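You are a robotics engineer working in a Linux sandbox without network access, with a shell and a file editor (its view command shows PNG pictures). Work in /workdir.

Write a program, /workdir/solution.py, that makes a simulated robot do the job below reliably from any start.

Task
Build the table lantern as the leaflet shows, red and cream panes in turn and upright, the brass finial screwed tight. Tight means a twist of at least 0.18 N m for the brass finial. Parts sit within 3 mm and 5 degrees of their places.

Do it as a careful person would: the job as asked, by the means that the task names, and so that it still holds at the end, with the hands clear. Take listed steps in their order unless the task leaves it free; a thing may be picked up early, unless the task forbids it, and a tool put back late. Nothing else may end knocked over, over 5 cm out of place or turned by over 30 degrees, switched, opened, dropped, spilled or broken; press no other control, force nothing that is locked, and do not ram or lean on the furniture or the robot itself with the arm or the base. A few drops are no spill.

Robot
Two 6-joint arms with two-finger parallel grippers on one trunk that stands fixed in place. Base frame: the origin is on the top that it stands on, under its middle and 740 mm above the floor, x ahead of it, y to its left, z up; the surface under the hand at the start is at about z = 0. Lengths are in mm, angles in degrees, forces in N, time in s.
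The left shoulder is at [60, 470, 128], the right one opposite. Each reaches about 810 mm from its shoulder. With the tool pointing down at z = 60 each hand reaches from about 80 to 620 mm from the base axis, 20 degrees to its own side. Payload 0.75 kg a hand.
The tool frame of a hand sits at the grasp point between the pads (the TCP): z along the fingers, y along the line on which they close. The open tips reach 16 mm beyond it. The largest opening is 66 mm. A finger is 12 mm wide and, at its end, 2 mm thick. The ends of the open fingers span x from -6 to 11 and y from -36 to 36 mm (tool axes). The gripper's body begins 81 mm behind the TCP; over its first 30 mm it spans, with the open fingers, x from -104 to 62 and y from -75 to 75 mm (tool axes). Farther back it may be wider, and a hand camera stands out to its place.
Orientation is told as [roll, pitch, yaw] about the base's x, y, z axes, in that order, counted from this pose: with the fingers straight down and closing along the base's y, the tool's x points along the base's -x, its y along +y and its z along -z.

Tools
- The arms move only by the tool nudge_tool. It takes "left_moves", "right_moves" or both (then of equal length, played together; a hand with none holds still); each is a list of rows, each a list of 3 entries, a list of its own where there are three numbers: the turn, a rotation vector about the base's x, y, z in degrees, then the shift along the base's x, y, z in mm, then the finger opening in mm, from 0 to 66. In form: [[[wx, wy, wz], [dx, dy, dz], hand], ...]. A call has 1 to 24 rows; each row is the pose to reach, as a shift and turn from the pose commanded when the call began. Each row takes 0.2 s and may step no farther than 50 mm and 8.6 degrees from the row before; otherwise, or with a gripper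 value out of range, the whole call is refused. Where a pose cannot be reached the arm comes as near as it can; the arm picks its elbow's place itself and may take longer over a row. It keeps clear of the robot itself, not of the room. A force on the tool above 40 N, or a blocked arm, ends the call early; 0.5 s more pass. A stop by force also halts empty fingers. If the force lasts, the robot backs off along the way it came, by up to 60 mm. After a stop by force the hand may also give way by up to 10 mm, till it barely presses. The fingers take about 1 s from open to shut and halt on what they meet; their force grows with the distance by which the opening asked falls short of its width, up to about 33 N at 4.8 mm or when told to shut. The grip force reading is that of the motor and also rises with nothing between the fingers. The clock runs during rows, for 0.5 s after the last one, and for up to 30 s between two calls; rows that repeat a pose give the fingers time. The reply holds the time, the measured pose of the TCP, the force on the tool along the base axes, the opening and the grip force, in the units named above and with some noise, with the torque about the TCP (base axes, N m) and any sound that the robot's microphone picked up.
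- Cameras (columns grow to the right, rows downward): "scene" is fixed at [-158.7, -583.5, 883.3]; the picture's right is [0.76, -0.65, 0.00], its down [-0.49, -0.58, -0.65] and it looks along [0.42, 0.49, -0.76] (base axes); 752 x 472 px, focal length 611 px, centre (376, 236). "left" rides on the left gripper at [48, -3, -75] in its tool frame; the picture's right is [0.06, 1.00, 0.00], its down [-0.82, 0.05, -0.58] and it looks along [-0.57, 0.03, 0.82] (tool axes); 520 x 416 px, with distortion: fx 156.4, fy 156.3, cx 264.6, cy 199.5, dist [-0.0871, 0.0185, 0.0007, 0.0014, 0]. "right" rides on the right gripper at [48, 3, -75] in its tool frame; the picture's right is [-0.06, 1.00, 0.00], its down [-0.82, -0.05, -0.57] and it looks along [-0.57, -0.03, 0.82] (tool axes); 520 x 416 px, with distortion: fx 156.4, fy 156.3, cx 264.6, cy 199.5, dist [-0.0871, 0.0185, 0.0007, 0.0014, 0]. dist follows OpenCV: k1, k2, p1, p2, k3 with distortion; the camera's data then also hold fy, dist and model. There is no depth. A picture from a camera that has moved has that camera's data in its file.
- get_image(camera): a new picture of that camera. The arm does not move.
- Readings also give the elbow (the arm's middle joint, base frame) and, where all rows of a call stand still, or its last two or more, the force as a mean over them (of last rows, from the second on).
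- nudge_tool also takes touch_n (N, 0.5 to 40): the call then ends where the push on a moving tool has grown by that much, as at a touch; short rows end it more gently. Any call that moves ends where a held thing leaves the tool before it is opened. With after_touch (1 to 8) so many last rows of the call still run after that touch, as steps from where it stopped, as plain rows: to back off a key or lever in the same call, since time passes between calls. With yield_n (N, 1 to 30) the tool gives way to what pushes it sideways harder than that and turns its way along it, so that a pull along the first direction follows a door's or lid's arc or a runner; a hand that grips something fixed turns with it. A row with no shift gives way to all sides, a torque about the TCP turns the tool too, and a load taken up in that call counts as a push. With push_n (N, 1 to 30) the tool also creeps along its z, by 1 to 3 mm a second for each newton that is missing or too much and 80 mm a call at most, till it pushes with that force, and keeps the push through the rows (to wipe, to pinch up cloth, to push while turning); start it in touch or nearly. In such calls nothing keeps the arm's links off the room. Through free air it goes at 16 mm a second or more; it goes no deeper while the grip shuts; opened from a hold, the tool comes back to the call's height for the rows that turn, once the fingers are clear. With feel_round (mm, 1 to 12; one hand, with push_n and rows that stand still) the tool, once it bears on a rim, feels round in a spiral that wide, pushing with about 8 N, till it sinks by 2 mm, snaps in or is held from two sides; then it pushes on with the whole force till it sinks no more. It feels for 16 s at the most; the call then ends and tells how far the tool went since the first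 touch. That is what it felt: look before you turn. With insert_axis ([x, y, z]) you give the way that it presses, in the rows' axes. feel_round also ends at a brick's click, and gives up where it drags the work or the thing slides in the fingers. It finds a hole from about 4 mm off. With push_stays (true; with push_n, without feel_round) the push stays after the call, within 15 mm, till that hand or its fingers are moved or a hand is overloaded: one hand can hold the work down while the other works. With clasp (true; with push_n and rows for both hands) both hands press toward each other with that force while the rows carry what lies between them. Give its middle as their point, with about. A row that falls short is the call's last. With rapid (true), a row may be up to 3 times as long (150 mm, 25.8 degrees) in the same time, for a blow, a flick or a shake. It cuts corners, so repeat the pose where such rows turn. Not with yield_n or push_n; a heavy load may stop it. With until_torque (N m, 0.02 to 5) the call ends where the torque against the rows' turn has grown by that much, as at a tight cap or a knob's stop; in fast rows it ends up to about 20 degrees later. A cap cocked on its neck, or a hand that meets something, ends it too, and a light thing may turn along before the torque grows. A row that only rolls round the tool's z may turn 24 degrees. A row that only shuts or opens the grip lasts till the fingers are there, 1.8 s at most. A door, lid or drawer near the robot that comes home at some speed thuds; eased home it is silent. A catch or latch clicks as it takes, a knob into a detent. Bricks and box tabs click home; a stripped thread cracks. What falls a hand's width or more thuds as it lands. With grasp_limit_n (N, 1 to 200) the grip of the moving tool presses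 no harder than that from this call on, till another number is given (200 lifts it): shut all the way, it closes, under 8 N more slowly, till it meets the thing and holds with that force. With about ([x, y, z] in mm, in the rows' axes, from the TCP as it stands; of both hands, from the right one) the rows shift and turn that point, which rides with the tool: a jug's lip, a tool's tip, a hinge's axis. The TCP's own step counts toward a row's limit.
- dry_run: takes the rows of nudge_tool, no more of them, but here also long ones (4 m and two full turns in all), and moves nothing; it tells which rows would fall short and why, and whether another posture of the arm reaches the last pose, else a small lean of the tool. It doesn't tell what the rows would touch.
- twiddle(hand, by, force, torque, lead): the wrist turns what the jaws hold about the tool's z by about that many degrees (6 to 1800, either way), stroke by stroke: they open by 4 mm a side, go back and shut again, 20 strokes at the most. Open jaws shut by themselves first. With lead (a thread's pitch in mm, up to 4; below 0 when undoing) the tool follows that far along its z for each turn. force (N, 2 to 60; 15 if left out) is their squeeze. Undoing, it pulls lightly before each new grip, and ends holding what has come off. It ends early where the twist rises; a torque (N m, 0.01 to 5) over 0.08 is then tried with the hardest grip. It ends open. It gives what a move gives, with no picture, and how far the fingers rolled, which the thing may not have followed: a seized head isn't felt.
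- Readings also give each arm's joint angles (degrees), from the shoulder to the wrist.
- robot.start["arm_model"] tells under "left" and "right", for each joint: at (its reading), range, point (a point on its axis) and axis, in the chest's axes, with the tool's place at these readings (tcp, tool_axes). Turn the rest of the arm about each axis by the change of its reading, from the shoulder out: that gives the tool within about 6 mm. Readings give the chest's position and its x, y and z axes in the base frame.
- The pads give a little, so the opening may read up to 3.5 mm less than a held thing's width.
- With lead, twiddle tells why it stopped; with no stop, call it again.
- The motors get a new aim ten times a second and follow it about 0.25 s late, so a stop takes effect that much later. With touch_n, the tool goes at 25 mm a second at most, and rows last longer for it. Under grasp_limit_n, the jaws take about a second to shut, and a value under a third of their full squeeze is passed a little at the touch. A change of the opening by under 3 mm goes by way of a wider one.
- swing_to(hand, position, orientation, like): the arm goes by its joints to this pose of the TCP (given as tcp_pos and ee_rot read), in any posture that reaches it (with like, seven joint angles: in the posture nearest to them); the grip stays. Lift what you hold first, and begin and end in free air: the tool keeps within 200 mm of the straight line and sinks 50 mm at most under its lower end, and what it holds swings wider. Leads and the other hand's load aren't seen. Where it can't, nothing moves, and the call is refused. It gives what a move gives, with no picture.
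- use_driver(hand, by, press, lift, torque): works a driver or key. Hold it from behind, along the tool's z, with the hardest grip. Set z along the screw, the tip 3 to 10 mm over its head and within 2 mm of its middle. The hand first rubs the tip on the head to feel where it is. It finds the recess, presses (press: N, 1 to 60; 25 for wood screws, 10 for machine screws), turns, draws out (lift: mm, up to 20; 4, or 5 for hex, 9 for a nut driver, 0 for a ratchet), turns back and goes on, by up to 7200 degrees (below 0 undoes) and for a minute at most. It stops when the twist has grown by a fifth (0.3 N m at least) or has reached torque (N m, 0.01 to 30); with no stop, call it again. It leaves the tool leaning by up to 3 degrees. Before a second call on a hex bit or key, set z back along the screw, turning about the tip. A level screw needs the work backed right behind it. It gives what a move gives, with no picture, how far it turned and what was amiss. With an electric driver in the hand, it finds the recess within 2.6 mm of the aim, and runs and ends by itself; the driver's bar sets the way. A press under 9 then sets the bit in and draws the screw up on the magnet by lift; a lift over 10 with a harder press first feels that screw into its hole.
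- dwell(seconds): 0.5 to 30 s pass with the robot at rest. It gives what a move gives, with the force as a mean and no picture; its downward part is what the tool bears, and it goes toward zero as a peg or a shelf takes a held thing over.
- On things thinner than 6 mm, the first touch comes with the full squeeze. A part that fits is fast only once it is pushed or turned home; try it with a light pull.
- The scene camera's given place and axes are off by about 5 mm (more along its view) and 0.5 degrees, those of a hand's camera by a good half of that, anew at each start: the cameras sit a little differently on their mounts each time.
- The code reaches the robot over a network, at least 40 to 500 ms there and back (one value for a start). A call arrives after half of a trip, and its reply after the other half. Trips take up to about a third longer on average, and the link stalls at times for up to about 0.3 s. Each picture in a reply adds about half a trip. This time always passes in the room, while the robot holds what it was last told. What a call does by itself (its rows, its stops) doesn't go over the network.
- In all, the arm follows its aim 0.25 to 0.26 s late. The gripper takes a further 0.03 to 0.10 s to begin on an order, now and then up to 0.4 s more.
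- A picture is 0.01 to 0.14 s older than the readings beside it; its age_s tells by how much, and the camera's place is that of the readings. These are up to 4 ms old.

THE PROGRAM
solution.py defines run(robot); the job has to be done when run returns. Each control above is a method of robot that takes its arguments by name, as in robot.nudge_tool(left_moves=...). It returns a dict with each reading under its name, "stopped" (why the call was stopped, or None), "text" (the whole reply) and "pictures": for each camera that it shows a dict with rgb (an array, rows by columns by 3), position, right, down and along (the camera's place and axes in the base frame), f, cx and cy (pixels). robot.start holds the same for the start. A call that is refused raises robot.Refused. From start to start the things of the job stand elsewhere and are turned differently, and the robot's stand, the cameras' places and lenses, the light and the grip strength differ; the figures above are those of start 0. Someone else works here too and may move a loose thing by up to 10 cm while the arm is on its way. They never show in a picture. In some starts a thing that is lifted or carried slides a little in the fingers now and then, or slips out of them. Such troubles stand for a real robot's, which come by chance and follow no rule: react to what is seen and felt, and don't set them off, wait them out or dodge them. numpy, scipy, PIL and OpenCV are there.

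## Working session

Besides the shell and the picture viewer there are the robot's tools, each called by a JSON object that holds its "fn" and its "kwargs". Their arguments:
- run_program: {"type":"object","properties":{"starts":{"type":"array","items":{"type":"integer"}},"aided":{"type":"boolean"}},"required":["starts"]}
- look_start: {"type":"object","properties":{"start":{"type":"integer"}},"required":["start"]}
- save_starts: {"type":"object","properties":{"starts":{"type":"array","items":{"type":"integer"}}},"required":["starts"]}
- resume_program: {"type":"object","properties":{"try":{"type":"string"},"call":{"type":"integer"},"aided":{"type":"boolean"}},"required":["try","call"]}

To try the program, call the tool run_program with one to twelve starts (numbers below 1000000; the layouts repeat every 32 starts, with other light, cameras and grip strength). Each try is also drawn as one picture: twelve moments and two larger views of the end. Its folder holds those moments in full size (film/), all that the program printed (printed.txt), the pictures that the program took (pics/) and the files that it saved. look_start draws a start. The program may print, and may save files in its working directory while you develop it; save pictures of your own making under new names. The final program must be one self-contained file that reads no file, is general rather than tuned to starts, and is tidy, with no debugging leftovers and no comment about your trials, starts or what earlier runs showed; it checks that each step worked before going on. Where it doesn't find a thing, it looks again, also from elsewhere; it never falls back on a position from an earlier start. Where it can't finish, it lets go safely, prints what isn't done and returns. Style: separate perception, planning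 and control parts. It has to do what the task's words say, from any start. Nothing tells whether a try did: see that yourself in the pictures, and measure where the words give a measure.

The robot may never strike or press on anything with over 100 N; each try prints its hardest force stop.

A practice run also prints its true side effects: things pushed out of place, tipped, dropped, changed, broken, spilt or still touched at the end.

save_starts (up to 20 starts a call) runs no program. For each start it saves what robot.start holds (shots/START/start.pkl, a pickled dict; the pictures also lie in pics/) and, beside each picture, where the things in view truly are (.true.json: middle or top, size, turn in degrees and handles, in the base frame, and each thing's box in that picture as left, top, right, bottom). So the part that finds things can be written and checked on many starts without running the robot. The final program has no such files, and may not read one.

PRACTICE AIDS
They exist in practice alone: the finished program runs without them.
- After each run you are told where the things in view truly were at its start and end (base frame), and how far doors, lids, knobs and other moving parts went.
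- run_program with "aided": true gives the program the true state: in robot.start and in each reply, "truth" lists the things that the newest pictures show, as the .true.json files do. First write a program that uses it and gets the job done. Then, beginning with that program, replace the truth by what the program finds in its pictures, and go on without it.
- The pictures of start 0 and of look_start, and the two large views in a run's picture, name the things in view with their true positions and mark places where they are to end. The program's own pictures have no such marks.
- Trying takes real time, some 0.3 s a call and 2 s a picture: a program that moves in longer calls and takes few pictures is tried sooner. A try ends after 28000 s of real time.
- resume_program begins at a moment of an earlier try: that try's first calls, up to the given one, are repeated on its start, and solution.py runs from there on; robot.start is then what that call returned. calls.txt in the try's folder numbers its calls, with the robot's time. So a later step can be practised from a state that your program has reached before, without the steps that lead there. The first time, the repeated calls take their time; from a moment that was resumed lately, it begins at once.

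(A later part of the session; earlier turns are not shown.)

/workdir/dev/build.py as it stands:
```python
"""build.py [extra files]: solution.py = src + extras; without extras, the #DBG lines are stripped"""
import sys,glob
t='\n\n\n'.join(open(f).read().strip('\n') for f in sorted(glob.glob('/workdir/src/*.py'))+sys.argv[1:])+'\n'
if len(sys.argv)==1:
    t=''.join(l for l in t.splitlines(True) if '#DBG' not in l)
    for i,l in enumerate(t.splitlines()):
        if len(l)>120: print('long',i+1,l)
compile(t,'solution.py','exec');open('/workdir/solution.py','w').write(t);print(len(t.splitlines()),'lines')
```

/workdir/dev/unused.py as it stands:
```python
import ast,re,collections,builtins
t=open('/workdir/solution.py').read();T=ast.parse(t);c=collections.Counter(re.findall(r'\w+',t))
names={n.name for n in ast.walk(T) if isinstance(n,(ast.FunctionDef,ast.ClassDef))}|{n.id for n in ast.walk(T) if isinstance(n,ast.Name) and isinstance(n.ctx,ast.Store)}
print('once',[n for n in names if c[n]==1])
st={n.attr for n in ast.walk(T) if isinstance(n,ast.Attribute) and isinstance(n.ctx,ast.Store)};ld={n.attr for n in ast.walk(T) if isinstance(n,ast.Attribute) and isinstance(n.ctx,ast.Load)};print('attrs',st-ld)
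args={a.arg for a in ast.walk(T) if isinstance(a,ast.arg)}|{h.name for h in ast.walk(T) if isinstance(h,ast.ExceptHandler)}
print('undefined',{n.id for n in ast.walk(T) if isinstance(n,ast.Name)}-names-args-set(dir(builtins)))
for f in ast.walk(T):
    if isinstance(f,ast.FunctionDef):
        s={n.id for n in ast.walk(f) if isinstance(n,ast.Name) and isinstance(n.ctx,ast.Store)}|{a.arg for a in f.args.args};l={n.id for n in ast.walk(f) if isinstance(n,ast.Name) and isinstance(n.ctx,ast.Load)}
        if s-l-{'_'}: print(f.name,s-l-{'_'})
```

```bash
cd /workdir; cat src/48_find.py src/50_plan.py; ls runs/023_start166 | grep -v '^ck'
```

```text
# ======================================================================================
# Perception: finding things anywhere on the table
# ======================================================================================

# At what height each kind shows best from above, and its tint: weights of lightness, redness and yellowness.
LOOKS = {BASE: (16, (0, 4, -3)), ROOF: (16, (0, -4, 0)), CROWN: (16, (0, 8, -4)), PANE_RACK: (16, (0, 2, 5)),
         POST_RACK: (16, (0, 2, 5)), FINIAL: (16, (0, 0, 1.6)), SHADE: (66, (-0.3, 0, 3)), CANDLE: (38, (2.5, 0, 5))}
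SURVEY_SPREAD = np.array([0.5, 0.5, 5, 8, 8, 1.5])
ROUGH_SPREAD = np.array([4, 4, 5, 15, 15, 10])
FOUND = 0.38  # The least mean quality, over several views, that counts as finding a thing.


class TopView:
    """The table from above, put together from views; it is sharp for whatever is at a chosen height."""

    CELL = 3.0

    def __init__(self, views):
        self.views, self.layers = views, {}
        axes = np.arange(-170, 720, self.CELL), np.arange(-600, 690, self.CELL), [0]
        self.grid = np.stack(np.meshgrid(*axes), -1)[:, :, 0].astype(np.float32)

    def tints(self, height):
        """Lightness, redness and yellowness against the table, dark where no view reaches."""
        if height not in self.layers:
            total, weights = 0, 1e-4
            for view in self.views:
                rays = self.grid + height * Z - view.pose[:3, 3]
                pixels, distance = view.project(rays @ view.pose[:3, :3]), norm(rays, axis=2)
                margin = np.minimum(cv2.distanceTransform(view.clear.astype(np.uint8), cv2.DIST_L2, 3) / 25, 1)
                weight = (view.colours(pixels, margin) * rays[..., 2] ** 2 * view.focal[0] / distance ** 3) ** 2
                colours = view.colours(pixels)
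                near = colours[weight > 0.1 * weight.max()][::7]
                table = np.median(near[near.sum(1) >= np.median(near.sum(1))], 0)
                total, weights = total + colours / table * weight[..., None], weights + weight[..., None]
            mixing = [[1 / 3, 1, 0], [1 / 3, -1, 1], [1 / 3, 0, -1]]
            self.layers[height] = (np.log(total / weights + 0.03) @ mixing).astype(np.float32)
        return self.layers[height]

    def _ring_mean(self, image, inner, outer):
        steps = np.arange(-(outer // self.CELL), outer // self.CELL + 1) * self.CELL
        distance = np.hypot(*np.meshgrid(steps, steps))
        kernel = (distance >= inner) & (distance <= outer)
        return cv2.filter2D(image, -1, kernel / kernel.sum())

    def spots(self, kind, foot, free, count):
        """The free cells where a patch of the kind's size and tint stands out most, with its foot at this height."""
        height, tint = foot + LOOKS[kind][0], LOOKS[kind][1]
        image = np.clip(self.tints(height) @ tint, -2 if tint[0] > 0 else 0, 1)
        around, square = (self._ring_mean(image ** n, kind.radius + 3, kind.radius + 13) for n in (1, 2))
        score = self._ring_mean(image, 0, 0.85 * kind.radius) - around - np.sqrt(np.abs(square - around ** 2)) / 2
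        on_table = self._ring_mean(self.tints(height)[..., 0], kind.radius + 3, kind.radius + 23) > -0.9
        score[~(free & on_table)] = -1
        for _ in range(count):
            best = np.unravel_index(score.argmax(), score.shape)
            if score[best] > 0.08:
                yield float(score[best]), self.grid[best].astype(float)
            score[norm(self.grid - self.grid[best], axis=2) < max(0.8 * kind.radius, 25)] = -1

    def leaflet(self):
        """The middle of the leaflet's foot: a long edge across the table, behind which it is bluer."""
        lightness, _, yellowness = np.moveaxis(self.tints(3), 2, 0)
        paper = np.clip(-yellowness / 0.08, 0, 1) * (np.abs(lightness) < 0.5)
        steps = cv2.filter2D(paper, -1, np.repeat([[-1.0, 1.0]], 8, 1))
        edge = cv2.blur(steps, (1, int(420 / self.CELL))) * (self.grid[..., 0] > 300)
        dbg('leaflet', edge.max())  #DBG
        return self.grid[np.unravel_index(edge.argmax(), edge.shape)].astype(float)


def best_views(views, group, frame, screens, count=3):
    """The views that show most of a group, and from nearest."""
    def worth(view):
        back = inverse(view.pose)
        ray = view.pose[:3, 3] - frame[:3, 3]
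        return len(Edges(view, placed(group, back @ frame), placed(screens, back))) * ray[2] / norm(ray) ** 2

    return sorted(views, key=worth, reverse=True)[:count]


def examine(views, kind, group, point, screens, rough):
    """Tries a group, turned any way, near a point; gives its mean quality over the best views, and its frame."""
    views = best_views(views, group, level(point), screens)
    spread, span = (ROUGH_SPREAD, 25) if rough else (SURVEY_SPREAD, 4 + int(kind.radius / 10))
    guesses = [level(point, yaw) for yaw in np.arange(0, 1 if kind.period == ROUND else kind.period, 7.5)]
    fits = [seek(view, group, guesses, spin_free(kind, spread), span, screens) for view in views]
    frame = upright(max(fits, key=lambda fit: fit.total).frame)
    agreeing = [fit.quality for fit in fits if norm((fit.frame - frame)[:2, 3]) < (60 if rough else 14)
                and abs(wrap(yaw_of(fit.frame) - yaw_of(frame), kind.period)) < 15]
    dbg('  examine', kind.name, point[:2], np.array([fit.quality for fit in fits]), len(agreeing), frame[:2, 3], yaw_of(frame))  #DBG
    return sum(sorted(agreeing)[-2:]) / 2, frame


def find(top, bench, thing, rough=False):
    """Where a thing, with all that sits in it, stands on the table; None if the views don't show it."""
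    members = bench.held_by(thing)
    free = bench.gaps(top.grid, thing) > 0.5 * thing.kind.radius
    group, screens = bench.group(thing), [*bench.bodies(thing, *members), *bench.fixtures]
    found, roofed = [], any(member.kind is ROOF for member in members)
    kind, foot = (ROOF, SEATS[ROOF][0][2, 3]) if roofed else (thing.kind, 0)
    for score, point in top.spots(kind, foot, free, 16 if kind in SMALL else 5):
        if not found or score > 0.6 * found[0][1]:
            quality, frame = examine(top.views, thing.kind, group, point, screens, rough)
            dbg('  spot', score, quality)  #DBG
            if quality > FOUND:
                found.append((quality + score / 4, score, frame))
    return max(found, key=lambda entry: entry[0])[2] if found else None


def pane_redness(views, bench, pane):
    """How red the faces of a pane look, over all the views that show them."""
    window = np.array([(x, 0, z) for x in range(-18, 19, 6) for z in range(26, 85, 6)])
    seen = []
    for view in views:
        eye = carry(inverse(pane.frame), view.pose[:3, 3]) - 60 * Z
        if abs(unit(eye)[1]) > 0.2 and norm(eye) < 520:
            points = carry(pane.frame, window + 2.6 * np.sign(eye[1]) * Y)
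            pixels = view.project(carry(inverse(view.pose), points))
            shown = view.shows(pixels)
            for shape, frame in bench.bodies(pane):
                shown &= ~shape.hides(carry(inverse(frame), view.pose[:3, 3]), carry(inverse(frame), points))
            colours = view.colours(pixels[None])[0, shown] + 4
            seen += list(np.log(colours[:, 0] / colours[:, 1]))
    return float(np.median(seen)) if len(seen) > 10 else None


def tell_colours(views, bench, panes):
    """Marks three of the panes as red and three as cream; tells if the views make that plain."""
    redness = [pane_redness(views, bench, pane) for pane in panes]
    dbg('redness', np.array(redness, float))  #DBG
    if None in redness or np.diff(sorted(redness))[2] < 0.2:
        return False
    for pane, value in zip(panes, redness):
        pane.colour = PANE_COLOURS[int(value < np.median(redness))]
    return True
# ======================================================================================
# Planning
# ======================================================================================

class Trouble(Exception):
    """A step cannot be planned, or has not gone as planned."""


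class Lost(Exception):
    """A part is nowhere to be had, so the job cannot go on."""


TILTS = (0, 10, 20, 30, 40, -15, -30)
JOINT_MARGINS = np.array([(10, -10), (6, -6), (30, -8), (95, -95), (120, -4), (8, -8)])
UNWORKABLE = 100.0


class Room:
    """The solids that a hand has to keep clear of."""

    def __init__(self, bodies):
        self.solids = np.concatenate([shape.solids * (1, 1, 1, -1) @ inverse(frame) for shape, frame in bodies])

    def clearance(self, tool, skin, table=True):
        """The least gap, up to 30 mm, between the solids and points (x, y, z, room needed) of the tool."""
        points = np.c_[carry(tool, skin[:, :3]), np.ones(len(skin))]
        middle, half = (points.max(0) + points.min(0)) / 2, np.ptp(points, axis=0) / 2
        near = self.solids[(self.solids @ middle - np.abs(self.solids) @ half).max(1) < 40]
        gaps = (near @ points.T).max(1).min(0, initial=40)
        return min(float(((np.minimum(gaps, points[:, 2]) if table else gaps) - skin[:, 3]).min()), 30.0)


def strain(arm, tool):
    """What a pose costs the arm: more near full stretch and at the end of the wrist's roll."""
    joints = arm.calibration.joints(tool)
    low, high = (arm.chain.limits + JOINT_MARGINS).T
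    if (joints < low).any() or (joints > high).any():
        return UNWORKABLE
    return max(0.0, 55 - joints[2]) / 15 + (joints[5] / 150) ** 2


def within_reach(arm, tool):
    """The pose, with the fingers leaning outward as far as the arm needs them to."""
    axis = unit(np.cross(tool[:3, 3] - arm.chain.shoulder, Z))
    for lean in range(0, 62, 2):
        leaning = nudged(tool @ level(arm.pivot), np.r_[lean * axis, 0, 0, 0]) @ level(-arm.pivot)
        joints = arm.calibration.joints(leaning)
        if joints[2] > 27 and joints[4] < arm.chain.limits[4, 1] - 2.5:
            return leaning
    raise Trouble(f"a place is beyond the {arm.hand} arm's reach")


def way(arm, start, end, shares):
    """Poses on the straight line between two, turning the way that the joints can go."""
    first, last = arm.calibration.joints(start), arm.calibration.joints(end)
    for share in shares:
        between = arm.calibration.tool(first + share * (last - first))
        between[:3, 3] += carry(start + share * (end - start) - between, arm.pivot)
        yield within_reach(arm, between)


def way_length(arm, start, end):
    turn = np.abs(arm.calibration.joints(end) - arm.calibration.joints(start)).max()
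    return max(norm(end[:3, 3] - start[:3, 3]), 4 * turn)


def plan_route(arm, goal, skin, room, margin):
    """Poses that lead up, across and down to the goal: as low as is clear, and straight across if possible."""
    start = arm.tool
    hub = arm.chain.shoulder * (1, 0.55, 0) + 200 * X
    roll = (arm.joints[5] + arm.calibration.joints(within_reach(arm, goal))[5]) / 2
    detour = pointing(hub, heading(hub - arm.chain.shoulder) + roll)
    drawn_in = [level(polar(80, heading(arm.chain.shoulder - tool[:3, 3]))) @ tool for tool in (start, goal)]
    (low, high), routes = sorted((start[2, 3], goal[2, 3])), []
    for corners in ([start, goal], [start, detour, goal], [start, *drawn_in, goal]):
        for height in np.r_[high, np.arange(high + 15, 286, 15), np.arange(high - 20, low, -20)]:
            try:
                across = [within_reach(arm, raised(corner, height - corner[2, 3])) for corner in corners]
                gap = min(room.clearance(tool, skin) for a, b in zip(across, across[1:])
                          for tool in way(arm, a, b, np.linspace(0, 1, 2 + int(way_length(arm, a, b) / 20))))
            except Trouble:
                continue
            if gap >= margin:
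                return [*across, goal]
            routes.append((gap, [*across, goal]))
    gap, route = max(routes, key=lambda entry: entry[0], default=(-np.inf, None))
    if gap < min(0, room.clearance(start, skin), room.clearance(goal, skin)):
        raise Trouble(f"the {arm.hand} hand has no clear way")
    return route


@functools.cache
def grasps(kind):
    """The ways to hold a thing, as (cost, tool pose in its frame)."""
    yaws = {BASE: (0, 20, 40), CROWN: (0, 20, 40), ROOF: (0, 12, -12)}.get(kind, (0,))
    return [((tilt / 20) ** 2 + (tilt < 0), pointing(kind.grip_height * Z, yaw, tilt) @ level(-np.array(kind.pad)))
            for tilt in TILTS for yaw in yaws]


class Access:
    """For each arm and grasp, the cheapest of the turns that leave a thing at this frame looking the same."""

    def __init__(self, arms, bench, thing, frame):
        kind, room = thing.kind, Room(bench.obstacles(thing))
        skin = hand_skin(kind.opening)
        skin = skin[skin[:, 2] < kind.pad[2] - 8]
        turns = np.arange(0, 360, kind.period)
        costs = np.full((len(arms), len(grasps(kind)), len(turns)), UNWORKABLE)
        for a, g, t in np.ndindex(costs.shape):
            tool = frame @ level(yaw=turns[t]) @ grasps(kind)[g][1]
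            cost = strain(arms[a], raised(tool, 20))
            if cost < UNWORKABLE:
                gap = room.clearance(tool, skin)
                if gap > 0:
                    costs[a, g, t] = cost + 12 / (gap + 3) + grasps(kind)[g][0] / 2
        self.costs, self.turns = costs.min(2), turns[costs.argmin(2)]


@dataclass
class Transfer:
    """Which arm takes a thing, by what grasp, and how the thing is turned at its new place."""

    cost: float
    arm: object
    grasp: np.ndarray
    turn: np.ndarray


def plan_transfer(arms, kind, source, target, upright_only=False):
    """The best Transfer between two Accesses."""
    costs = (source.costs + target.costs)[:, :1 if upright_only else None]
    best = np.unravel_index(costs.argmin(), costs.shape)
    return Transfer(costs[best], arms[best[0]], level(yaw=source.turns[best]) @ grasps(kind)[best[1]][1],
                    level(yaw=target.turns[best] - source.turns[best]))


def plan_next(arms, bench, kind):
    """The next part of a kind, its seat and its Transfer, such that the rest of them can follow."""
    base, seats = bench.one(BASE), SEATS[kind]
    waiting = [thing for thing in bench.all(kind) if thing.holder is not base]
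    fitted = [(thing, int(np.argmin([norm((seat - thing.seat)[:, 3]) for seat in seats])))
              for thing in bench.all(kind) if thing.holder is base]
    free = sorted(set(range(len(seats))) - {index for _, index in fitted})
    sources = [Access(arms, bench, thing, thing.frame) for thing in waiting]
    targets = {index: Access(arms, bench, waiting[0], base.frame @ seats[index]) for index in free}
    transfers = {(thing, index): plan_transfer(arms, kind, source, targets[index], kind is FINIAL)
                 for thing, source in zip(waiting, sources) for index in free}

    def in_turn(pairs):
        return len({(PANE_COLOURS.index(thing.colour) + index) % 2 for thing, index in fitted + pairs}) == 1

    pairings = [list(zip(waiting, order)) for order in itertools.permutations(free)]
    pairs = min(filter(in_turn, pairings) if kind is PANE else pairings,
                key=lambda pairs: sum(transfers[pair].cost for pair in pairs))
    thing, index = min(pairs, key=lambda pair: transfers[pair].cost)
    return thing, seats[index], transfers[thing, index]


def reach_cost(chain, points, height, along=None, most_tilt=40):
    """A rough cost of working at many points. The tool may tilt outward, or only along a given direction."""
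    offset, rise = (points - chain.shoulder)[..., :2], height - chain.shoulder[2]
    distance = norm(offset, axis=-1)
    lever = distance if along is None else np.abs((offset * along[..., :2]).sum(-1))
    costs = []
    for stretch in (0, 0.5, 1):
        span = (chain.upper + chain.fore) * (0.925 + 0.05 * stretch)
        excess = (distance ** 2 + rise ** 2 + chain.hand ** 2 - span ** 2) / (2 * chain.hand)
        tilt = np.degrees(np.arctan2(lever, -rise) - np.arccos(np.clip(excess / np.hypot(lever, rise), -1, 1)))
        costs.append(stretch + np.where(excess < -rise, 0, np.where(tilt < most_tilt, (tilt / 20) ** 2, 10)))
    return np.min(costs, 0)


def table_grid(step):
    return np.array([(x, y, 0.0) for x in range(40, 460, step) for y in range(-400, 401, step)])


def plan_site(arms, bench):
    """Where to stand the base so that the arms reach all its holes and slots with the parts that go there."""
    base, rest = bench.one(BASE), [thing for thing in bench.loose() if thing.kind is not BASE]
    points = table_grid(10)
    points = points[(norm(points, axis=1) > 185) & (points[:, 0] < base.frame[0, 3] + 30) & (abs(points[:, 1]) < 220)]
    sites = np.array([upright(base.frame)] + [level(point, yaw) for point in points for yaw in range(0, 60, 10)])
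    centres = sites[:, :3, 3]

    def carrying(thing, seat, along=False):
        frames, height = sites @ seat, thing.kind.grip_height + 30
        return np.min([np.maximum(
            reach_cost(arm.chain, thing.frame[:3, 3], height, thing.frame[:3, 0] if along else None),
            reach_cost(arm.chain, frames[:, :3, 3], seat[2, 3] + height, frames[:, :3, 0] if along else None))
            for arm in arms], 0)

    cost = 1.0 * (np.arange(len(sites)) > 0) + norm(centres - centres[0], axis=1) / 300
    cost += np.clip(215 - norm(centres, axis=1), 0, None) / 30
    cost += sum(carrying(bench.one(POST), seat) for seat in SEATS[POST]) / 2
    cost += sum(carrying(bench.one(kind), SEATS[kind][0]) for kind in (CROWN, ROOF))
    cost += 3 * np.min([reach_cost(arm.chain, centres, SEATS[FINIAL][0][2, 3] + 40, most_tilt=0) for arm in arms], 0)
    panes = [[[carrying(pane, seat, True) for seat in SEATS[PANE]] for pane in bench.all(PANE) if pane.colour == colour]
             for colour in PANE_COLOURS]
    cost += np.min([sum(np.min([sum(pane[slot] for pane, slot in zip(alike, slots))
                                for slots in itertools.permutations(range((first + index) % 2, 6, 2))], 0)
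                        for index, alike in enumerate(panes)) for first in (0, 1)], 0)
    for thing in rest:
        gaps = thing.kind.shape.gaps(thing.frame, centres) - BASE.radius
        if thing.kind in SMALL:
            cost += 1.5 * (gaps < SMALL[thing.kind])
        else:
            cost[1:] += UNWORKABLE * (gaps[1:] < 10) + np.clip(25 - gaps[1:], 0, None) / 30
    return sites[cost.argmin()]


def plan_spots(arms, bench, thing, site, count=6):
    """Free places on the table to stand a small thing on, well away from the lantern's site; the best first."""
    points = table_grid(20)
    gaps = np.min([bench.gaps(points, thing), norm(points, axis=1) - 110, norm(points - site[:3, 3], axis=1) - 150,
                   *(norm((points - arm.chain.shoulder)[:, :2], axis=1) - 170 for arm in arms)], 0)

    def carrying(frame, most_tilt):
        return np.min([np.maximum(reach_cost(arm.chain, points, 40, most_tilt=most_tilt),
                                  reach_cost(arm.chain, frame[:3, 3], frame[2, 3] + 40, most_tilt=most_tilt))
                       for arm in arms], 0)

    cost = carrying(thing.frame, 40) + 3 * carrying(site @ SEATS[thing.kind][0], 0 if thing.kind is FINIAL else 40)
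    cost += 60 / np.clip(gaps - thing.kind.radius, 0.1, 70) + norm(points - thing.frame[:3, 3], axis=1) / 800
    spots = []
    for index in np.argsort(cost):
        if gaps[index] > thing.kind.radius + 15 and all(norm(points[index] - spot[:3, 3]) > 50 for spot in spots):
            spots.append(level(points[index]))
            if len(spots) == count:
                break
    return spots
calls.txt
film
film.png
fits.pkl
log.pkl
out.txt
pics
printed.txt
solution.py
survey.pkl
survey108.pkl
survey128.pkl
survey151.pkl
survey170.pkl
survey195.pkl
survey86.pkl
views.pkl
```

```bash
cd /workdir; python dev/build.py; python dev/unused.py; wc -l solution.py; grep -n "dbg\|DBG\|truth\|open(\|pickle" solution.py; df -h /workdir | tail -1
```

```text
1967 lines
once ['__len__']
attrs set()
undefined {'cv2', 'np', 'dataclass', 'functools', 'itertools', 'contextlib'}
_refit_held {'self'}
rise {'self'}
1967 solution.py
/dev/vda        252G  6.4G   75G   8% /
```

{"fn": "run_program", "kwargs": {"starts": [155,156,157,158,159,160,161,162,163,164], "aided": false}}

```text
start 155: the program ran to its end; ended at 1253 s after 614 calls; force stops 0; side effects: none; picture: runs/024_start155/film.png
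truly, at the start (base frame, mm): battery candle middle [417.0, 312.0, 28.0], turned 164.0 degrees; amber shade middle [229.0, -231.0, 33.0], turned 137.0 degrees; lantern post middle [206.0, 418.0, 63.0], turned 109.0 degrees; red pane middle [133.0, -64.0, 58.0], turned -61.0 degrees; lantern post middle [221.0, 376.0, 63.0], turned 109.0 degrees; cream pane middle [167.0, -125.0, 58.0], turned -61.0 degrees; lantern post middle [235.0, 333.0, 63.0], turned 109.0 degrees; red pane middle [178.0, -38.0, 58.0], turned -61.0 degrees; lantern post middle [253.0, 434.0, 63.0], turned 109.0 degrees; cream pane middle [213.0, -99.0, 58.0], turned -61.0 degrees; lantern post middle [268.0, 392.0, 63.0], turned 109.0 degrees; red pane middle [224.0, -13.0, 58.0], turned -61.0 degrees; lantern post middle [282.0, 349.0, 63.0], turned 109.0 degrees; cream pane middle [258.0, -74.0, 58.0], turned -61.0 degrees; crown frame middle [455.0, 500.0, 29.0], turned -151.0 degrees; green roof middle [484.0, -65.0, 21.0], turned -92.0 degrees
truly, at the end (base frame, mm): red pane middle [276.0, 119.0, 62.0], turned -30.0 degrees; lantern post middle [244.0, 135.0, 67.0], turned 122.0 degrees; cream pane middle [244.0, 170.0, 62.0], turned -90.0 degrees; lantern post middle [305.0, 100.0, 67.0], turned 11.0 degrees; lantern post middle [245.0, 205.0, 67.0], turned 83.0 degrees; cream pane middle [334.0, 119.0, 62.0], turned 30.0 degrees; green roof middle [305.0, 170.0, 141.0], turned -90.0 degrees; brass finial middle [305.0, 170.0, 181.0], turned -90.0 degrees; post rack middle [242.0, 385.0, 10.0], turned -71.0 degrees; lantern base middle [305.0, 170.0, 16.0], turned -90.0 degrees
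The lantern is built.

start 156: the program ran to its end; ended at 1090 s after 628 calls; force stops 0; side effects: none; picture: runs/024_start156/film.png
truly, at the start (base frame, mm): battery candle middle [428.0, 49.0, 28.0], turned -90.0 degrees; amber shade middle [156.0, 36.0, 33.0], turned -99.0 degrees; lantern post middle [194.0, 362.0, 63.0], turned 72.0 degrees; red pane middle [155.0, -209.0, 58.0], turned -59.0 degrees; lantern post middle [180.0, 319.0, 63.0], turned 72.0 degrees; cream pane middle [191.0, -269.0, 58.0], turned -59.0 degrees; lantern post middle [166.0, 277.0, 63.0], turned 72.0 degrees; red pane middle [200.0, -182.0, 58.0], turned -59.0 degrees; lantern post middle [242.0, 346.0, 63.0], turned 72.0 degrees; cream pane middle [236.0, -242.0, 58.0], turned -59.0 degrees; lantern post middle [228.0, 304.0, 63.0], turned 72.0 degrees; red pane middle [244.0, -155.0, 58.0], turned -59.0 degrees; lantern post middle [213.0, 261.0, 63.0], turned 72.0 degrees; cream pane middle [280.0, -215.0, 58.0], turned -59.0 degrees; crown frame middle [360.0, 517.0, 29.0], turned -88.0 degrees; green roof middle [423.0, -95.0, 21.0], turned -88.0 degrees
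truly, at the end (base frame, mm): lantern post middle [250.0, -63.0, 67.0], turned 24.0 degrees; lantern post middle [273.0, 3.0, 67.0], turned 121.0 degrees; red pane middle [262.0, -30.0, 62.0], turned -110.0 degrees; lantern post middle [181.0, -75.0, 67.0], turned 7.0 degrees; lantern post middle [136.0, -22.0, 67.0], turned 58.0 degrees; red pane middle [160.0, -47.0, 62.0], turned -50.0 degrees; cream pane middle [215.0, -69.0, 62.0], turned -170.0 degrees; green roof middle [205.0, -9.0, 141.0], turned -50.0 degrees; brass finial middle [205.0, -9.0, 181.0], turned -111.0 degrees; post rack middle [203.0, 313.0, 10.0], turned -109.0 degrees; pane rack middle [217.0, -213.0, 10.0], turned -59.0 degrees
The lantern is built.

start 157: the program ran to its end; ended at 1330 s after 663 calls; force stops 0; side effects: none; picture: runs/024_start157/film.png
truly, at the start (base frame, mm): battery candle middle [137.0, 276.0, 28.0], turned 113.0 degrees; amber shade middle [78.0, 83.0, 33.0], turned -8.0 degrees; lantern post middle [241.0, 397.0, 63.0], turned 91.0 degrees; red pane middle [124.0, -126.0, 58.0], turned -114.0 degrees; lantern post middle [242.0, 352.0, 63.0], turned 91.0 degrees; cream pane middle [95.0, -190.0, 58.0], turned -114.0 degrees; lantern post middle [243.0, 307.0, 63.0], turned 91.0 degrees; red pane middle [171.0, -148.0, 58.0], turned -114.0 degrees; lantern post middle [291.0, 398.0, 63.0], turned 91.0 degrees; cream pane middle [142.0, -211.0, 58.0], turned -114.0 degrees; lantern post middle [292.0, 353.0, 63.0], turned 91.0 degrees; red pane middle [218.0, -169.0, 58.0], turned -114.0 degrees; lantern post middle [293.0, 308.0, 63.0], turned 91.0 degrees; cream pane middle [190.0, -233.0, 58.0], turned -114.0 degrees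; crown frame middle [411.0, 379.0, 29.0], turned 85.0 degrees; green roof middle [367.0, -108.0, 21.0], turned -98.0 degrees
truly, at the end (base frame, mm): lantern post middle [220.0, -27.0, 67.0], turned 35.0 degrees; lantern post middle [143.0, 66.0, 67.0], turned 130.0 degrees; cream pane middle [186.0, -15.0, 62.0], turned -21.0 degrees; lantern post middle [274.0, 17.0, 67.0], turned 96.0 degrees; red pane middle [148.0, 32.0, 62.0], turned -81.0 degrees; lantern post middle [154.0, -3.0, 67.0], turned -24.0 degrees; red pane middle [246.0, -6.0, 62.0], turned -141.0 degrees; green roof middle [208.0, 42.0, 141.0], turned -80.0 degrees; brass finial middle [208.0, 42.0, 181.0], turned -62.0 degrees; post rack middle [266.0, 354.0, 10.0], turned -89.0 degrees; pane rack middle [157.0, -180.0, 10.0], turned -115.0 degrees; leaflet middle [603.0, 155.0, 133.0], turned -90.0 degrees
The lantern is built.

start 158: the program ran to its end; ended at 1297 s after 673 calls; force stops 0; side effects: none; picture: runs/024_start158/film.png
truly, at the start (base frame, mm): battery candle middle [163.0, 158.0, 28.0], turned -163.0 degrees; amber shade middle [481.0, 132.0, 33.0], turned 67.0 degrees; lantern post middle [209.0, 408.0, 63.0], turned 67.0 degrees; red pane middle [154.0, -145.0, 58.0], turned -88.0 degrees; lantern post middle [191.0, 367.0, 63.0], turned 67.0 degrees; cream pane middle [156.0, -215.0, 58.0], turned -88.0 degrees; lantern post middle [173.0, 325.0, 63.0], turned 67.0 degrees; red pane middle [206.0, -143.0, 58.0], turned -88.0 degrees; lantern post middle [255.0, 388.0, 63.0], turned 67.0 degrees; cream pane middle [208.0, -213.0, 58.0], turned -88.0 degrees; lantern post middle [237.0, 347.0, 63.0], turned 67.0 degrees; red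 pane middle [258.0, -141.0, 58.0], turned -88.0 degrees; lantern post middle [219.0, 305.0, 63.0], turned 67.0 degrees; cream pane middle [260.0, -211.0, 58.0], turned -88.0 degrees; crown frame middle [462.0, 343.0, 29.0], turned 62.0 degrees; green roof middle [421.0, -172.0, 21.0], turned 56.0 degrees
truly, at the end (base frame, mm): lantern post middle [236.0, -49.0, 67.0], turned -14.0 degrees; lantern post middle [165.0, -48.0, 67.0], turned 40.0 degrees; lantern post middle [167.0, 73.0, 67.0], turned 62.0 degrees; red pane middle [253.0, -20.0, 62.0], turned -121.0 degrees; lantern post middle [272.0, 11.0, 67.0], turned 57.0 degrees; cream pane middle [200.0, -49.0, 62.0], turned 179.0 degrees; lantern post middle [131.0, 13.0, 67.0], turned 65.0 degrees; red pane middle [148.0, -17.0, 62.0], turned -61.0 degrees; cream pane middle [150.0, 43.0, 62.0], turned -121.0 degrees; green roof middle [202.0, 13.0, 141.0], turned 59.0 degrees; brass finial middle [202.0, 12.0, 181.0], turned 164.0 degrees; post rack middle [211.0, 359.0, 10.0], turned -114.0 degrees; pane rack middle [207.0, -179.0, 10.0], turned -88.0 degrees
The lantern is built.

start 159: the program ran to its end; ended at 1230 s after 686 calls; force stops 0; side effects: none; picture: runs/024_start159/film.png
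truly, at the start (base frame, mm): battery candle middle [36.0, 299.0, 28.0], turned -124.0 degrees; amber shade middle [-12.0, -109.0, 33.0], turned 155.0 degrees; lantern post middle [225.0, 368.0, 63.0], turned 79.0 degrees; red pane middle [209.0, -154.0, 58.0], turned -101.0 degrees; lantern post middle [216.0, 324.0, 63.0], turned 79.0 degrees; cream pane middle [196.0, -223.0, 58.0], turned -101.0 degrees; lantern post middle [207.0, 280.0, 63.0], turned 79.0 degrees; red pane middle [260.0, -165.0, 58.0], turned -101.0 degrees; lantern post middle [274.0, 358.0, 63.0], turned 79.0 degrees; cream pane middle [247.0, -233.0, 58.0], turned -101.0 degrees; lantern post middle [265.0, 314.0, 63.0], turned 79.0 degrees; red pane middle [311.0, -175.0, 58.0], turned -101.0 degrees; lantern post middle [256.0, 270.0, 63.0], turned 79.0 degrees; cream pane middle [298.0, -243.0, 58.0], turned -101.0 degrees; crown frame middle [433.0, 313.0, 29.0], turned -73.0 degrees; green roof middle [504.0, -264.0, 21.0], turned 166.0 degrees
truly, at the end (base frame, mm): lantern post middle [245.0, -51.0, 67.0], turned 32.0 degrees; lantern post middle [175.0, -49.0, 67.0], turned 85.0 degrees; red pane middle [263.0, -21.0, 62.0], turned -121.0 degrees; lantern post middle [281.0, 10.0, 67.0], turned 63.0 degrees; cream pane middle [210.0, -50.0, 62.0], turned 179.0 degrees; lantern post middle [141.0, 12.0, 67.0], turned 59.0 degrees; red pane middle [158.0, -19.0, 62.0], turned -61.0 degrees; green roof middle [211.0, 11.0, 141.0], turned -121.0 degrees; brass finial middle [211.0, 11.0, 181.0], turned -124.0 degrees; post rack middle [239.0, 320.0, 10.0], turned -101.0 degrees; pane rack middle [253.0, -200.0, 10.0], turned -101.0 degrees
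The lantern is built.

start 160: the program ran to its end; ended at 467 s after 258 calls; force stops 0; side effects: none; picture: runs/024_start160/film.png
truly, at the start (base frame, mm): battery candle middle [169.0, 194.0, 28.0], turned 91.0 degrees; amber shade middle [385.0, -36.0, 33.0], turned 94.0 degrees; lantern post middle [78.0, 360.0, 63.0], turned 94.0 degrees; red pane middle [49.0, -209.0, 58.0], turned -62.0 degrees; lantern post middle [81.0, 315.0, 63.0], turned 94.0 degrees; cream pane middle [81.0, -270.0, 58.0], turned -62.0 degrees; lantern post middle [84.0, 270.0, 63.0], turned 94.0 degrees; red pane middle [95.0, -184.0, 58.0], turned -62.0 degrees; lantern post middle [128.0, 363.0, 63.0], turned 94.0 degrees; cream pane middle [127.0, -246.0, 58.0], turned -62.0 degrees; lantern post middle [131.0, 318.0, 63.0], turned 94.0 degrees; red pane middle [141.0, -160.0, 58.0], turned -62.0 degrees; lantern post middle [134.0, 274.0, 63.0], turned 94.0 degrees; cream pane middle [173.0, -222.0, 58.0], turned -62.0 degrees; crown frame middle [342.0, 363.0, 29.0], turned -133.0 degrees; green roof middle [432.0, -192.0, 21.0], turned -92.0 degrees
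truly, at the end (base frame, mm): battery candle middle [241.0, -31.0, 52.0], turned -143.0 degrees; amber shade middle [240.0, -31.0, 57.0], turned 104.0 degrees; lantern post middle [78.0, 362.0, 63.0], turned 94.0 degrees; red pane middle [49.0, -209.0, 58.0], turned -62.0 degrees; lantern post middle [81.0, 317.0, 63.0], turned 94.0 degrees; cream pane middle [81.0, -270.0, 58.0], turned -62.0 degrees; lantern post middle [309.0, -17.0, 67.0], turned 102.0 degrees; red pane middle [95.0, -184.0, 58.0], turned -62.0 degrees; lantern post middle [172.0, -45.0, 67.0], turned -15.0 degrees; cream pane middle [127.0, -246.0, 58.0], turned -62.0 degrees; lantern post middle [194.0, 21.0, 67.0], turned 132.0 degrees; red pane middle [141.0, -160.0, 58.0], turned -62.0 degrees; lantern post middle [262.0, 35.0, 67.0], turned 42.0 degrees; cream pane middle [173.0, -222.0, 58.0], turned -62.0 degrees; crown frame middle [342.0, 363.0, 29.0], turned -133.0 degrees; green roof middle [432.0, -192.0, 21.0], turned -92.0 degrees
Stopped, because the left arm stopped short: out of reach.
Not done. post: 4 of 6 in place; pane: 0 of 6 in place; crown frame: 0 of 1 in place; roof: 0 of 1 in place; finial: 0 of 1 in place; finial: not felt to be tight.

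start 161: the program ran to its end; ended at 1263 s after 691 calls; force stops 0; side effects: none; picture: runs/024_start161/film.png
truly, at the start (base frame, mm): battery candle middle [454.0, 95.0, 28.0], turned -85.0 degrees; amber shade middle [330.0, -23.0, 33.0], turned 74.0 degrees; lantern post middle [172.0, 368.0, 63.0], turned 62.0 degrees; red pane middle [225.0, -141.0, 58.0], turned -101.0 degrees; lantern post middle [151.0, 328.0, 63.0], turned 62.0 degrees; cream pane middle [211.0, -210.0, 58.0], turned -101.0 degrees; lantern post middle [130.0, 289.0, 63.0], turned 62.0 degrees; red pane middle [276.0, -152.0, 58.0], turned -101.0 degrees; lantern post middle [216.0, 345.0, 63.0], turned 62.0 degrees; cream pane middle [262.0, -220.0, 58.0], turned -101.0 degrees; lantern post middle [195.0, 305.0, 63.0], turned 62.0 degrees; red pane middle [327.0, -162.0, 58.0], turned -101.0 degrees; lantern post middle [174.0, 265.0, 63.0], turned 62.0 degrees; cream pane middle [313.0, -231.0, 58.0], turned -101.0 degrees; crown frame middle [450.0, 479.0, 29.0], turned 55.0 degrees; green roof middle [489.0, -88.0, 21.0], turned -89.0 degrees
truly, at the end (base frame, mm): lantern post middle [235.0, -51.0, 67.0], turned 2.0 degrees; lantern post middle [165.0, -51.0, 67.0], turned 53.0 degrees; red pane middle [145.0, -21.0, 62.0], turned -60.0 degrees; lantern post middle [270.0, 10.0, 67.0], turned 59.0 degrees; cream pane middle [200.0, -49.0, 62.0], turned -180.0 degrees; lantern post middle [130.0, 10.0, 67.0], turned 59.0 degrees; red pane middle [250.0, -19.0, 62.0], turned -120.0 degrees; green roof middle [199.0, 10.0, 141.0], turned -61.0 degrees; brass finial middle [200.0, 10.0, 181.0], turned -31.0 degrees; post rack middle [172.0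, 319.0, 10.0], turned -118.0 degrees; pane rack middle [269.0, -187.0, 10.0], turned -101.0 degrees
The lantern is built.

start 162: the program ran to its end; ended at 1283 s after 661 calls; force stops 0; side effects: none; picture: runs/024_start162/film.png
truly, at the start (base frame, mm): battery candle middle [224.0, 326.0, 28.0], turned -5.0 degrees; amber shade middle [134.0, 97.0, 33.0], turned -86.0 degrees; lantern post middle [307.0, 452.0, 63.0], turned 89.0 degrees; red pane middle [211.0, -159.0, 58.0], turned -60.0 degrees; lantern post middle [306.0, 407.0, 63.0], turned 89.0 degrees; cream pane middle [245.0, -220.0, 58.0], turned -60.0 degrees; lantern post middle [306.0, 362.0, 63.0], turned 89.0 degrees; red pane middle [256.0, -133.0, 58.0], turned -60.0 degrees; lantern post middle [357.0, 452.0, 63.0], turned 89.0 degrees; cream pane middle [290.0, -194.0, 58.0], turned -60.0 degrees; lantern post middle [356.0, 407.0, 63.0], turned 89.0 degrees; red pane middle [301.0, -107.0, 58.0], turned -60.0 degrees; lantern post middle [356.0, 362.0, 63.0], turned 89.0 degrees; cream pane middle [336.0, -168.0, 58.0], turned -60.0 degrees; crown frame middle [513.0, 451.0, 29.0], turned 5.0 degrees; green roof middle [475.0, -40.0, 21.0], turned -90.0 degrees
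truly, at the end (base frame, mm): lantern post middle [162.0, -52.0, 67.0], turned -12.0 degrees; red pane middle [144.0, -21.0, 62.0], turned -61.0 degrees; lantern post middle [128.0, 9.0, 67.0], turned 69.0 degrees; cream pane middle [196.0, -53.0, 62.0], turned 179.0 degrees; red pane middle [248.0, -22.0, 62.0], turned -121.0 degrees; lantern post middle [232.0, -53.0, 67.0], turned -12.0 degrees; lantern post middle [268.0, 7.0, 67.0], turned 99.0 degrees; green roof middle [197.0, 8.0, 141.0], turned -61.0 degrees; brass finial middle [198.0, 8.0, 181.0], turned -45.0 degrees; post rack middle [328.0, 407.0, 10.0], turned -91.0 degrees; pane rack middle [272.0, -164.0, 10.0], turned -60.0 degrees
The lantern is built.

start 163: the program ran to its end; ended at 1358 s after 678 calls; force stops 0; side effects: none; picture: runs/024_start163/film.png
truly, at the start (base frame, mm): battery candle middle [486.0, 48.0, 28.0], turned -15.0 degrees; amber shade middle [491.0, -38.0, 33.0], turned 126.0 degrees; lantern post middle [181.0, 356.0, 63.0], turned 68.0 degrees; red pane middle [156.0, -151.0, 58.0], turned -92.0 degrees; lantern post middle [164.0, 314.0, 63.0], turned 68.0 degrees; cream pane middle [153.0, -221.0, 58.0], turned -92.0 degrees; lantern post middle [146.0, 273.0, 63.0], turned 68.0 degrees; red pane middle [208.0, -153.0, 58.0], turned -92.0 degrees; lantern post middle [227.0, 337.0, 63.0], turned 68.0 degrees; cream pane middle [205.0, -223.0, 58.0], turned -92.0 degrees; lantern post middle [210.0, 295.0, 63.0], turned 68.0 degrees; red pane middle [260.0, -155.0, 58.0], turned -92.0 degrees; lantern post middle [193.0, 254.0, 63.0], turned 68.0 degrees; cream pane middle [257.0, -225.0, 58.0], turned -92.0 degrees; crown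 frame middle [476.0, 269.0, 29.0], turned -98.0 degrees; green roof middle [437.0, -209.0, 21.0], turned -100.0 degrees
truly, at the end (base frame, mm): battery candle middle [207.0, -9.0, 52.0], turned -35.0 degrees; amber shade middle [207.0, -10.0, 57.0], turned 120.0 degrees; lantern post middle [251.0, -64.0, 67.0], turned 23.0 degrees; lantern post middle [276.0, 1.0, 67.0], turned 120.0 degrees; cream pane middle [254.0, 28.0, 62.0], turned -51.0 degrees; lantern post middle [163.0, 45.0, 67.0], turned 89.0 degrees; red pane middle [263.0, -32.0, 62.0], turned -111.0 degrees; lantern post middle [182.0, -75.0, 67.0], turned 0.0 degrees; cream pane middle [215.0, -67.0, 62.0], turned -171.0 degrees; lantern post middle [137.0, -21.0, 67.0], turned 51.0 degrees; red pane middle [160.0, -48.0, 62.0], turned -51.0 degrees; lantern post middle [232.0, 56.0, 67.0], turned 27.0 degrees; cream pane middle [150.0, 12.0, 62.0], turned -111.0 degrees; crown frame middle [207.0, -10.0, 144.0], turned -111.0 degrees; green roof middle [208.0, -10.0, 141.0], turned -51.0 degrees; brass finial middle [207.0, -10.0, 181.0], turned -18.0 degrees
The lantern is built.

start 164: the program ran to its end; ended at 1053 s after 606 calls; force stops 0; side effects: none; picture: runs/024_start164/film.png
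truly, at the start (base frame, mm): battery candle middle [457.0, 178.0, 28.0], turned -143.0 degrees; amber shade middle [144.0, 277.0, 33.0], turned 148.0 degrees; lantern post middle [249.0, 491.0, 63.0], turned 72.0 degrees; red pane middle [196.0, -166.0, 58.0], turned -104.0 degrees; lantern post middle [236.0, 449.0, 63.0], turned 73.0 degrees; cream pane middle [179.0, -234.0, 58.0], turned -104.0 degrees; lantern post middle [222.0, 406.0, 63.0], turned 72.0 degrees; red pane middle [246.0, -178.0, 58.0], turned -104.0 degrees; lantern post middle [297.0, 476.0, 63.0], turned 72.0 degrees; cream pane middle [230.0, -246.0, 58.0], turned -104.0 degrees; lantern post middle [283.0, 433.0, 63.0], turned 72.0 degrees; red pane middle [297.0, -191.0, 58.0], turned -104.0 degrees; lantern post middle [269.0, 390.0, 63.0], turned 72.0 degrees; cream pane middle [280.0, -259.0, 58.0], turned -104.0 degrees; crown frame middle [470.0, 523.0, 29.0], turned -85.0 degrees; green roof middle [475.0, -123.0, 21.0], turned -89.0 degrees
truly, at the end (base frame, mm): lantern post middle [291.0, -4.0, 67.0], turned 10.0 degrees; red pane middle [178.0, -55.0, 62.0], turned -49.0 degrees; lantern post middle [268.0, -70.0, 67.0], turned -5.0 degrees; red pane middle [280.0, -37.0, 62.0], turned -110.0 degrees; lantern post middle [154.0, -29.0, 67.0], turned -41.0 degrees; cream pane middle [233.0, -75.0, 62.0], turned -169.0 degrees; lantern post middle [199.0, -83.0, 67.0], turned 4.0 degrees; green roof middle [223.0, -17.0, 141.0], turned -110.0 degrees; brass finial middle [223.0, -17.0, 181.0], turned 74.0 degrees; post rack middle [257.0, 441.0, 10.0], turned -108.0 degrees; pane rack middle [238.0, -213.0, 10.0], turned -104.0 degrees
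The lantern is built.
```

View /workdir/runs/024_start160/film.png

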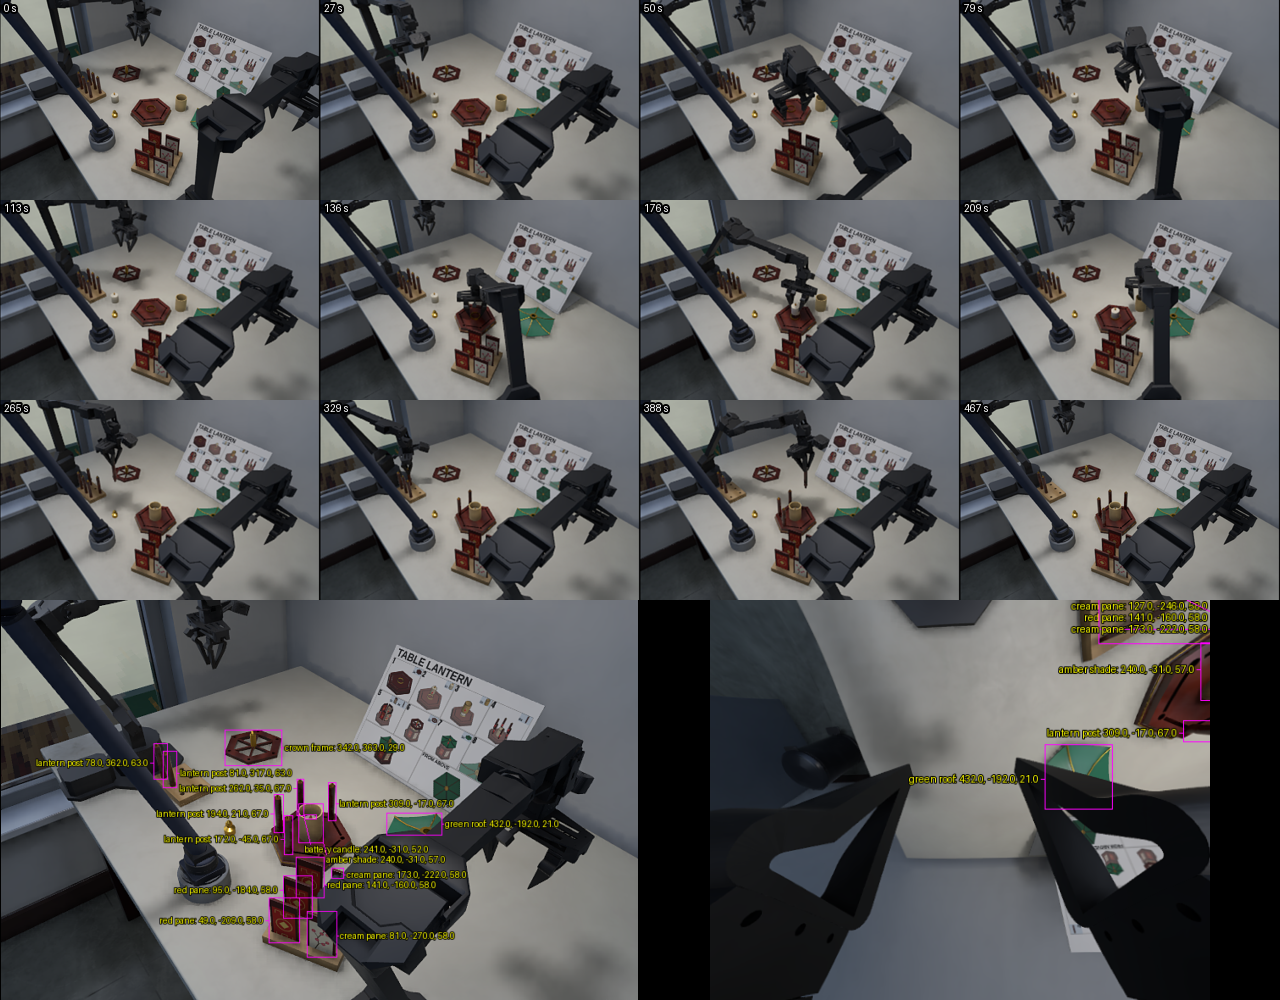

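```bash
cd /workdir; tail -50 runs/024_start160/calls.txt | paste - - | column -t; cat src/15_chain.py; cat dev/main.py
```

```text
class Chain:
    """The kinematics of one arm: waist, shoulder, elbow, forearm roll, wrist pitch and tool roll."""

    JOINTS = [0, 1, 3, 4, 5, 6]

    def __init__(self, start, hand):
        model = start["arm_model"][hand]
        shoulder, elbow, wrist = np.array(model["point"])[[1, 3, 5]]
        self.shoulder = shoulder + start["chest position"]
        self.upper, self.fore, self.hand = norm(elbow - shoulder), norm(wrist - elbow), norm(model["tcp"] - wrist)
        outward = (elbow - shoulder) @ polar(1, heading(wrist - shoulder))
        self.crook = heading([elbow[2] - shoulder[2], outward]) - model["at"][1]
        self.limits = np.array(model["range"])[self.JOINTS]

    def forward(self, joints):
        waist = rotation(-joints[0] * Z)
        forearm = waist @ rotation((joints[1] + joints[2]) * Y)
        tool = np.eye(4)
        tool[:3, :3] = forearm @ rotation(-joints[3] * Z) @ rotation(joints[4] * Y) @ rotation(-joints[5] * Z)
        elbow = self.shoulder + self.upper * waist @ rotation((joints[1] + self.crook) * Y)[:, 2]
        tool[:3, 3] = elbow + self.fore * forearm[:, 2] + self.hand * tool[:3, 2]
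        return tool

    def solve(self, tool):
        """The joint angles, elbow up, for this pose; the arm is stretched toward a pose out of reach."""
        wrist = tool[:3, 3] - self.hand * tool[:3, 2] - self.shoulder
        a, b = self.upper, self.fore
        span = np.clip(norm(wrist), abs(a - b) + 1, a + b)
        lift, bend = np.degrees(np.arccos(np.clip([(a * a + span * span - b * b) / (2 * a * span),
                                                   (span * span - a * a - b * b) / (2 * a * b)], -1, 1)))
        waist = -heading(wrist)
        shoulder = heading([wrist[2], norm(wrist[:2])]) - lift - self.crook
        elbow = bend + self.crook
        rest = (rotation(-waist * Z) @ rotation((shoulder + elbow) * Y)).T @ tool[:3, :3]
        return np.array([waist, shoulder, elbow, -heading(rest[:, 2]), tilt_of(rest),
                         -heading([-rest[2, 0], rest[2, 1]])])

    def slopes(self, joints, point):
        """How a point that rides with the tool turns and shifts for one degree of each joint."""
        here = self.forward(joints) @ level(point)
        return np.column_stack([step_between(here, self.forward(joints + 0.1 * e) @ level(point)) / 0.1
                                for e in np.eye(6)])
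_run=run
def run(robot):
    robot=Logger(robot)
    if 'arm_model' not in robot.start or robot.start['time_s']>1:
        job,step=restore(open('/workdir/dev/resume.txt').read().strip(),robot)
        Scout.take_stock=lambda s:None
        if step: Job._set_out=lambda s:None
        Job.__init__=lambda s,r:s.__dict__.update(job.__dict__)
    try: _run(robot)
    except Exception as e: dbg(_tb.format_exc());print('CRASH',repr(e))
    import resource;dbg('MEM',resource.getrusage(0).ru_maxrss//1024,'CPU',_t.process_time())bash: column: command not found
```

```bash
cd /workdir; cp solution.py dev/clean_024.py; python dev/build.py dev/harness.py dev/main.py; tail -24 runs/024_start160/calls.txt | tr '\n' ';'
```

```text
2094 lines
235 428.4 s nudge_tool;236 429.3 s swing_to;237 431.4 s nudge_tool;238 431.5 s get_image;239 434.2 s nudge_tool;240 436.5 s nudge_tool;241 437.3 s swing_to;242 439.6 s nudge_tool;243 439.7 s get_image;244 442.1 s nudge_tool;245 444.2 s nudge_tool;246 445.1 s swing_to;247 447.2 s nudge_tool;248 447.3 s get_image;249 449.9 s nudge_tool;250 452.1 s nudge_tool;251 452.9 s swing_to;252 454.9 s nudge_tool;253 455.0 s get_image;254 457.6 s nudge_tool;255 459.8 s nudge_tool;256 460.6 s swing_to;257 464.0 s nudge_tool;258 467.2 s nudge_tool;
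```

{"fn": "run_program", "kwargs": {"starts": [160], "aided": true}}

```text
start 160: the program ran to its end; ended at 519 s after 286 calls; force stops 0; side effects: none; picture: runs/025_start160/film.png
truly, at the start (base frame, mm): battery candle middle [169.0, 194.0, 28.0], turned 91.0 degrees; amber shade middle [385.0, -36.0, 33.0], turned 94.0 degrees; lantern post middle [78.0, 360.0, 63.0], turned 94.0 degrees; red pane middle [49.0, -209.0, 58.0], turned -62.0 degrees; lantern post middle [81.0, 315.0, 63.0], turned 94.0 degrees; cream pane middle [81.0, -270.0, 58.0], turned -62.0 degrees; lantern post middle [84.0, 270.0, 63.0], turned 94.0 degrees; red pane middle [95.0, -184.0, 58.0], turned -62.0 degrees; lantern post middle [128.0, 363.0, 63.0], turned 94.0 degrees; cream pane middle [127.0, -246.0, 58.0], turned -62.0 degrees; lantern post middle [131.0, 318.0, 63.0], turned 94.0 degrees; red pane middle [141.0, -160.0, 58.0], turned -62.0 degrees; lantern post middle [134.0, 274.0, 63.0], turned 94.0 degrees; cream pane middle [173.0, -222.0, 58.0], turned -62.0 degrees; crown frame middle [342.0, 363.0, 29.0], turned -133.0 degrees; green roof middle [432.0, -192.0, 21.0], turned -92.0 degrees
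truly, at the end (base frame, mm): battery candle middle [240.0, -41.0, 52.0], turned -166.0 degrees; amber shade middle [240.0, -41.0, 57.0], turned 119.0 degrees; lantern post middle [78.0, 363.0, 63.0], turned 94.0 degrees; red pane middle [49.0, -209.0, 58.0], turned -62.0 degrees; lantern post middle [217.0, -107.0, 67.0], turned 101.0 degrees; cream pane middle [81.0, -270.0, 58.0], turned -62.0 degrees; lantern post middle [309.0, -28.0, 67.0], turned 116.0 degrees; red pane middle [95.0, -184.0, 58.0], turned -62.0 degrees; lantern post middle [171.0, -54.0, 67.0], turned 59.0 degrees; cream pane middle [127.0, -246.0, 58.0], turned -62.0 degrees; lantern post middle [195.0, 12.0, 67.0], turned 131.0 degrees; red pane middle [141.0, -160.0, 58.0], turned -62.0 degrees; lantern post middle [263.0, 25.0, 67.0], turned 41.0 degrees; cream pane middle [173.0, -222.0, 58.0], turned -62.0 degrees; crown frame middle [342.0, 363.0, 29.0], turned -133.0 degrees; green roof middle [432.0, -192.0, 21.0], turned -92.0 degrees
Stopped, because the left arm stopped short: out of reach.
Not done. post: 5 of 6 in place; pane: 0 of 6 in place; crown frame: 0 of 1 in place; roof: 0 of 1 in place; finial: 0 of 1 in place; finial: not felt to be tight.
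```

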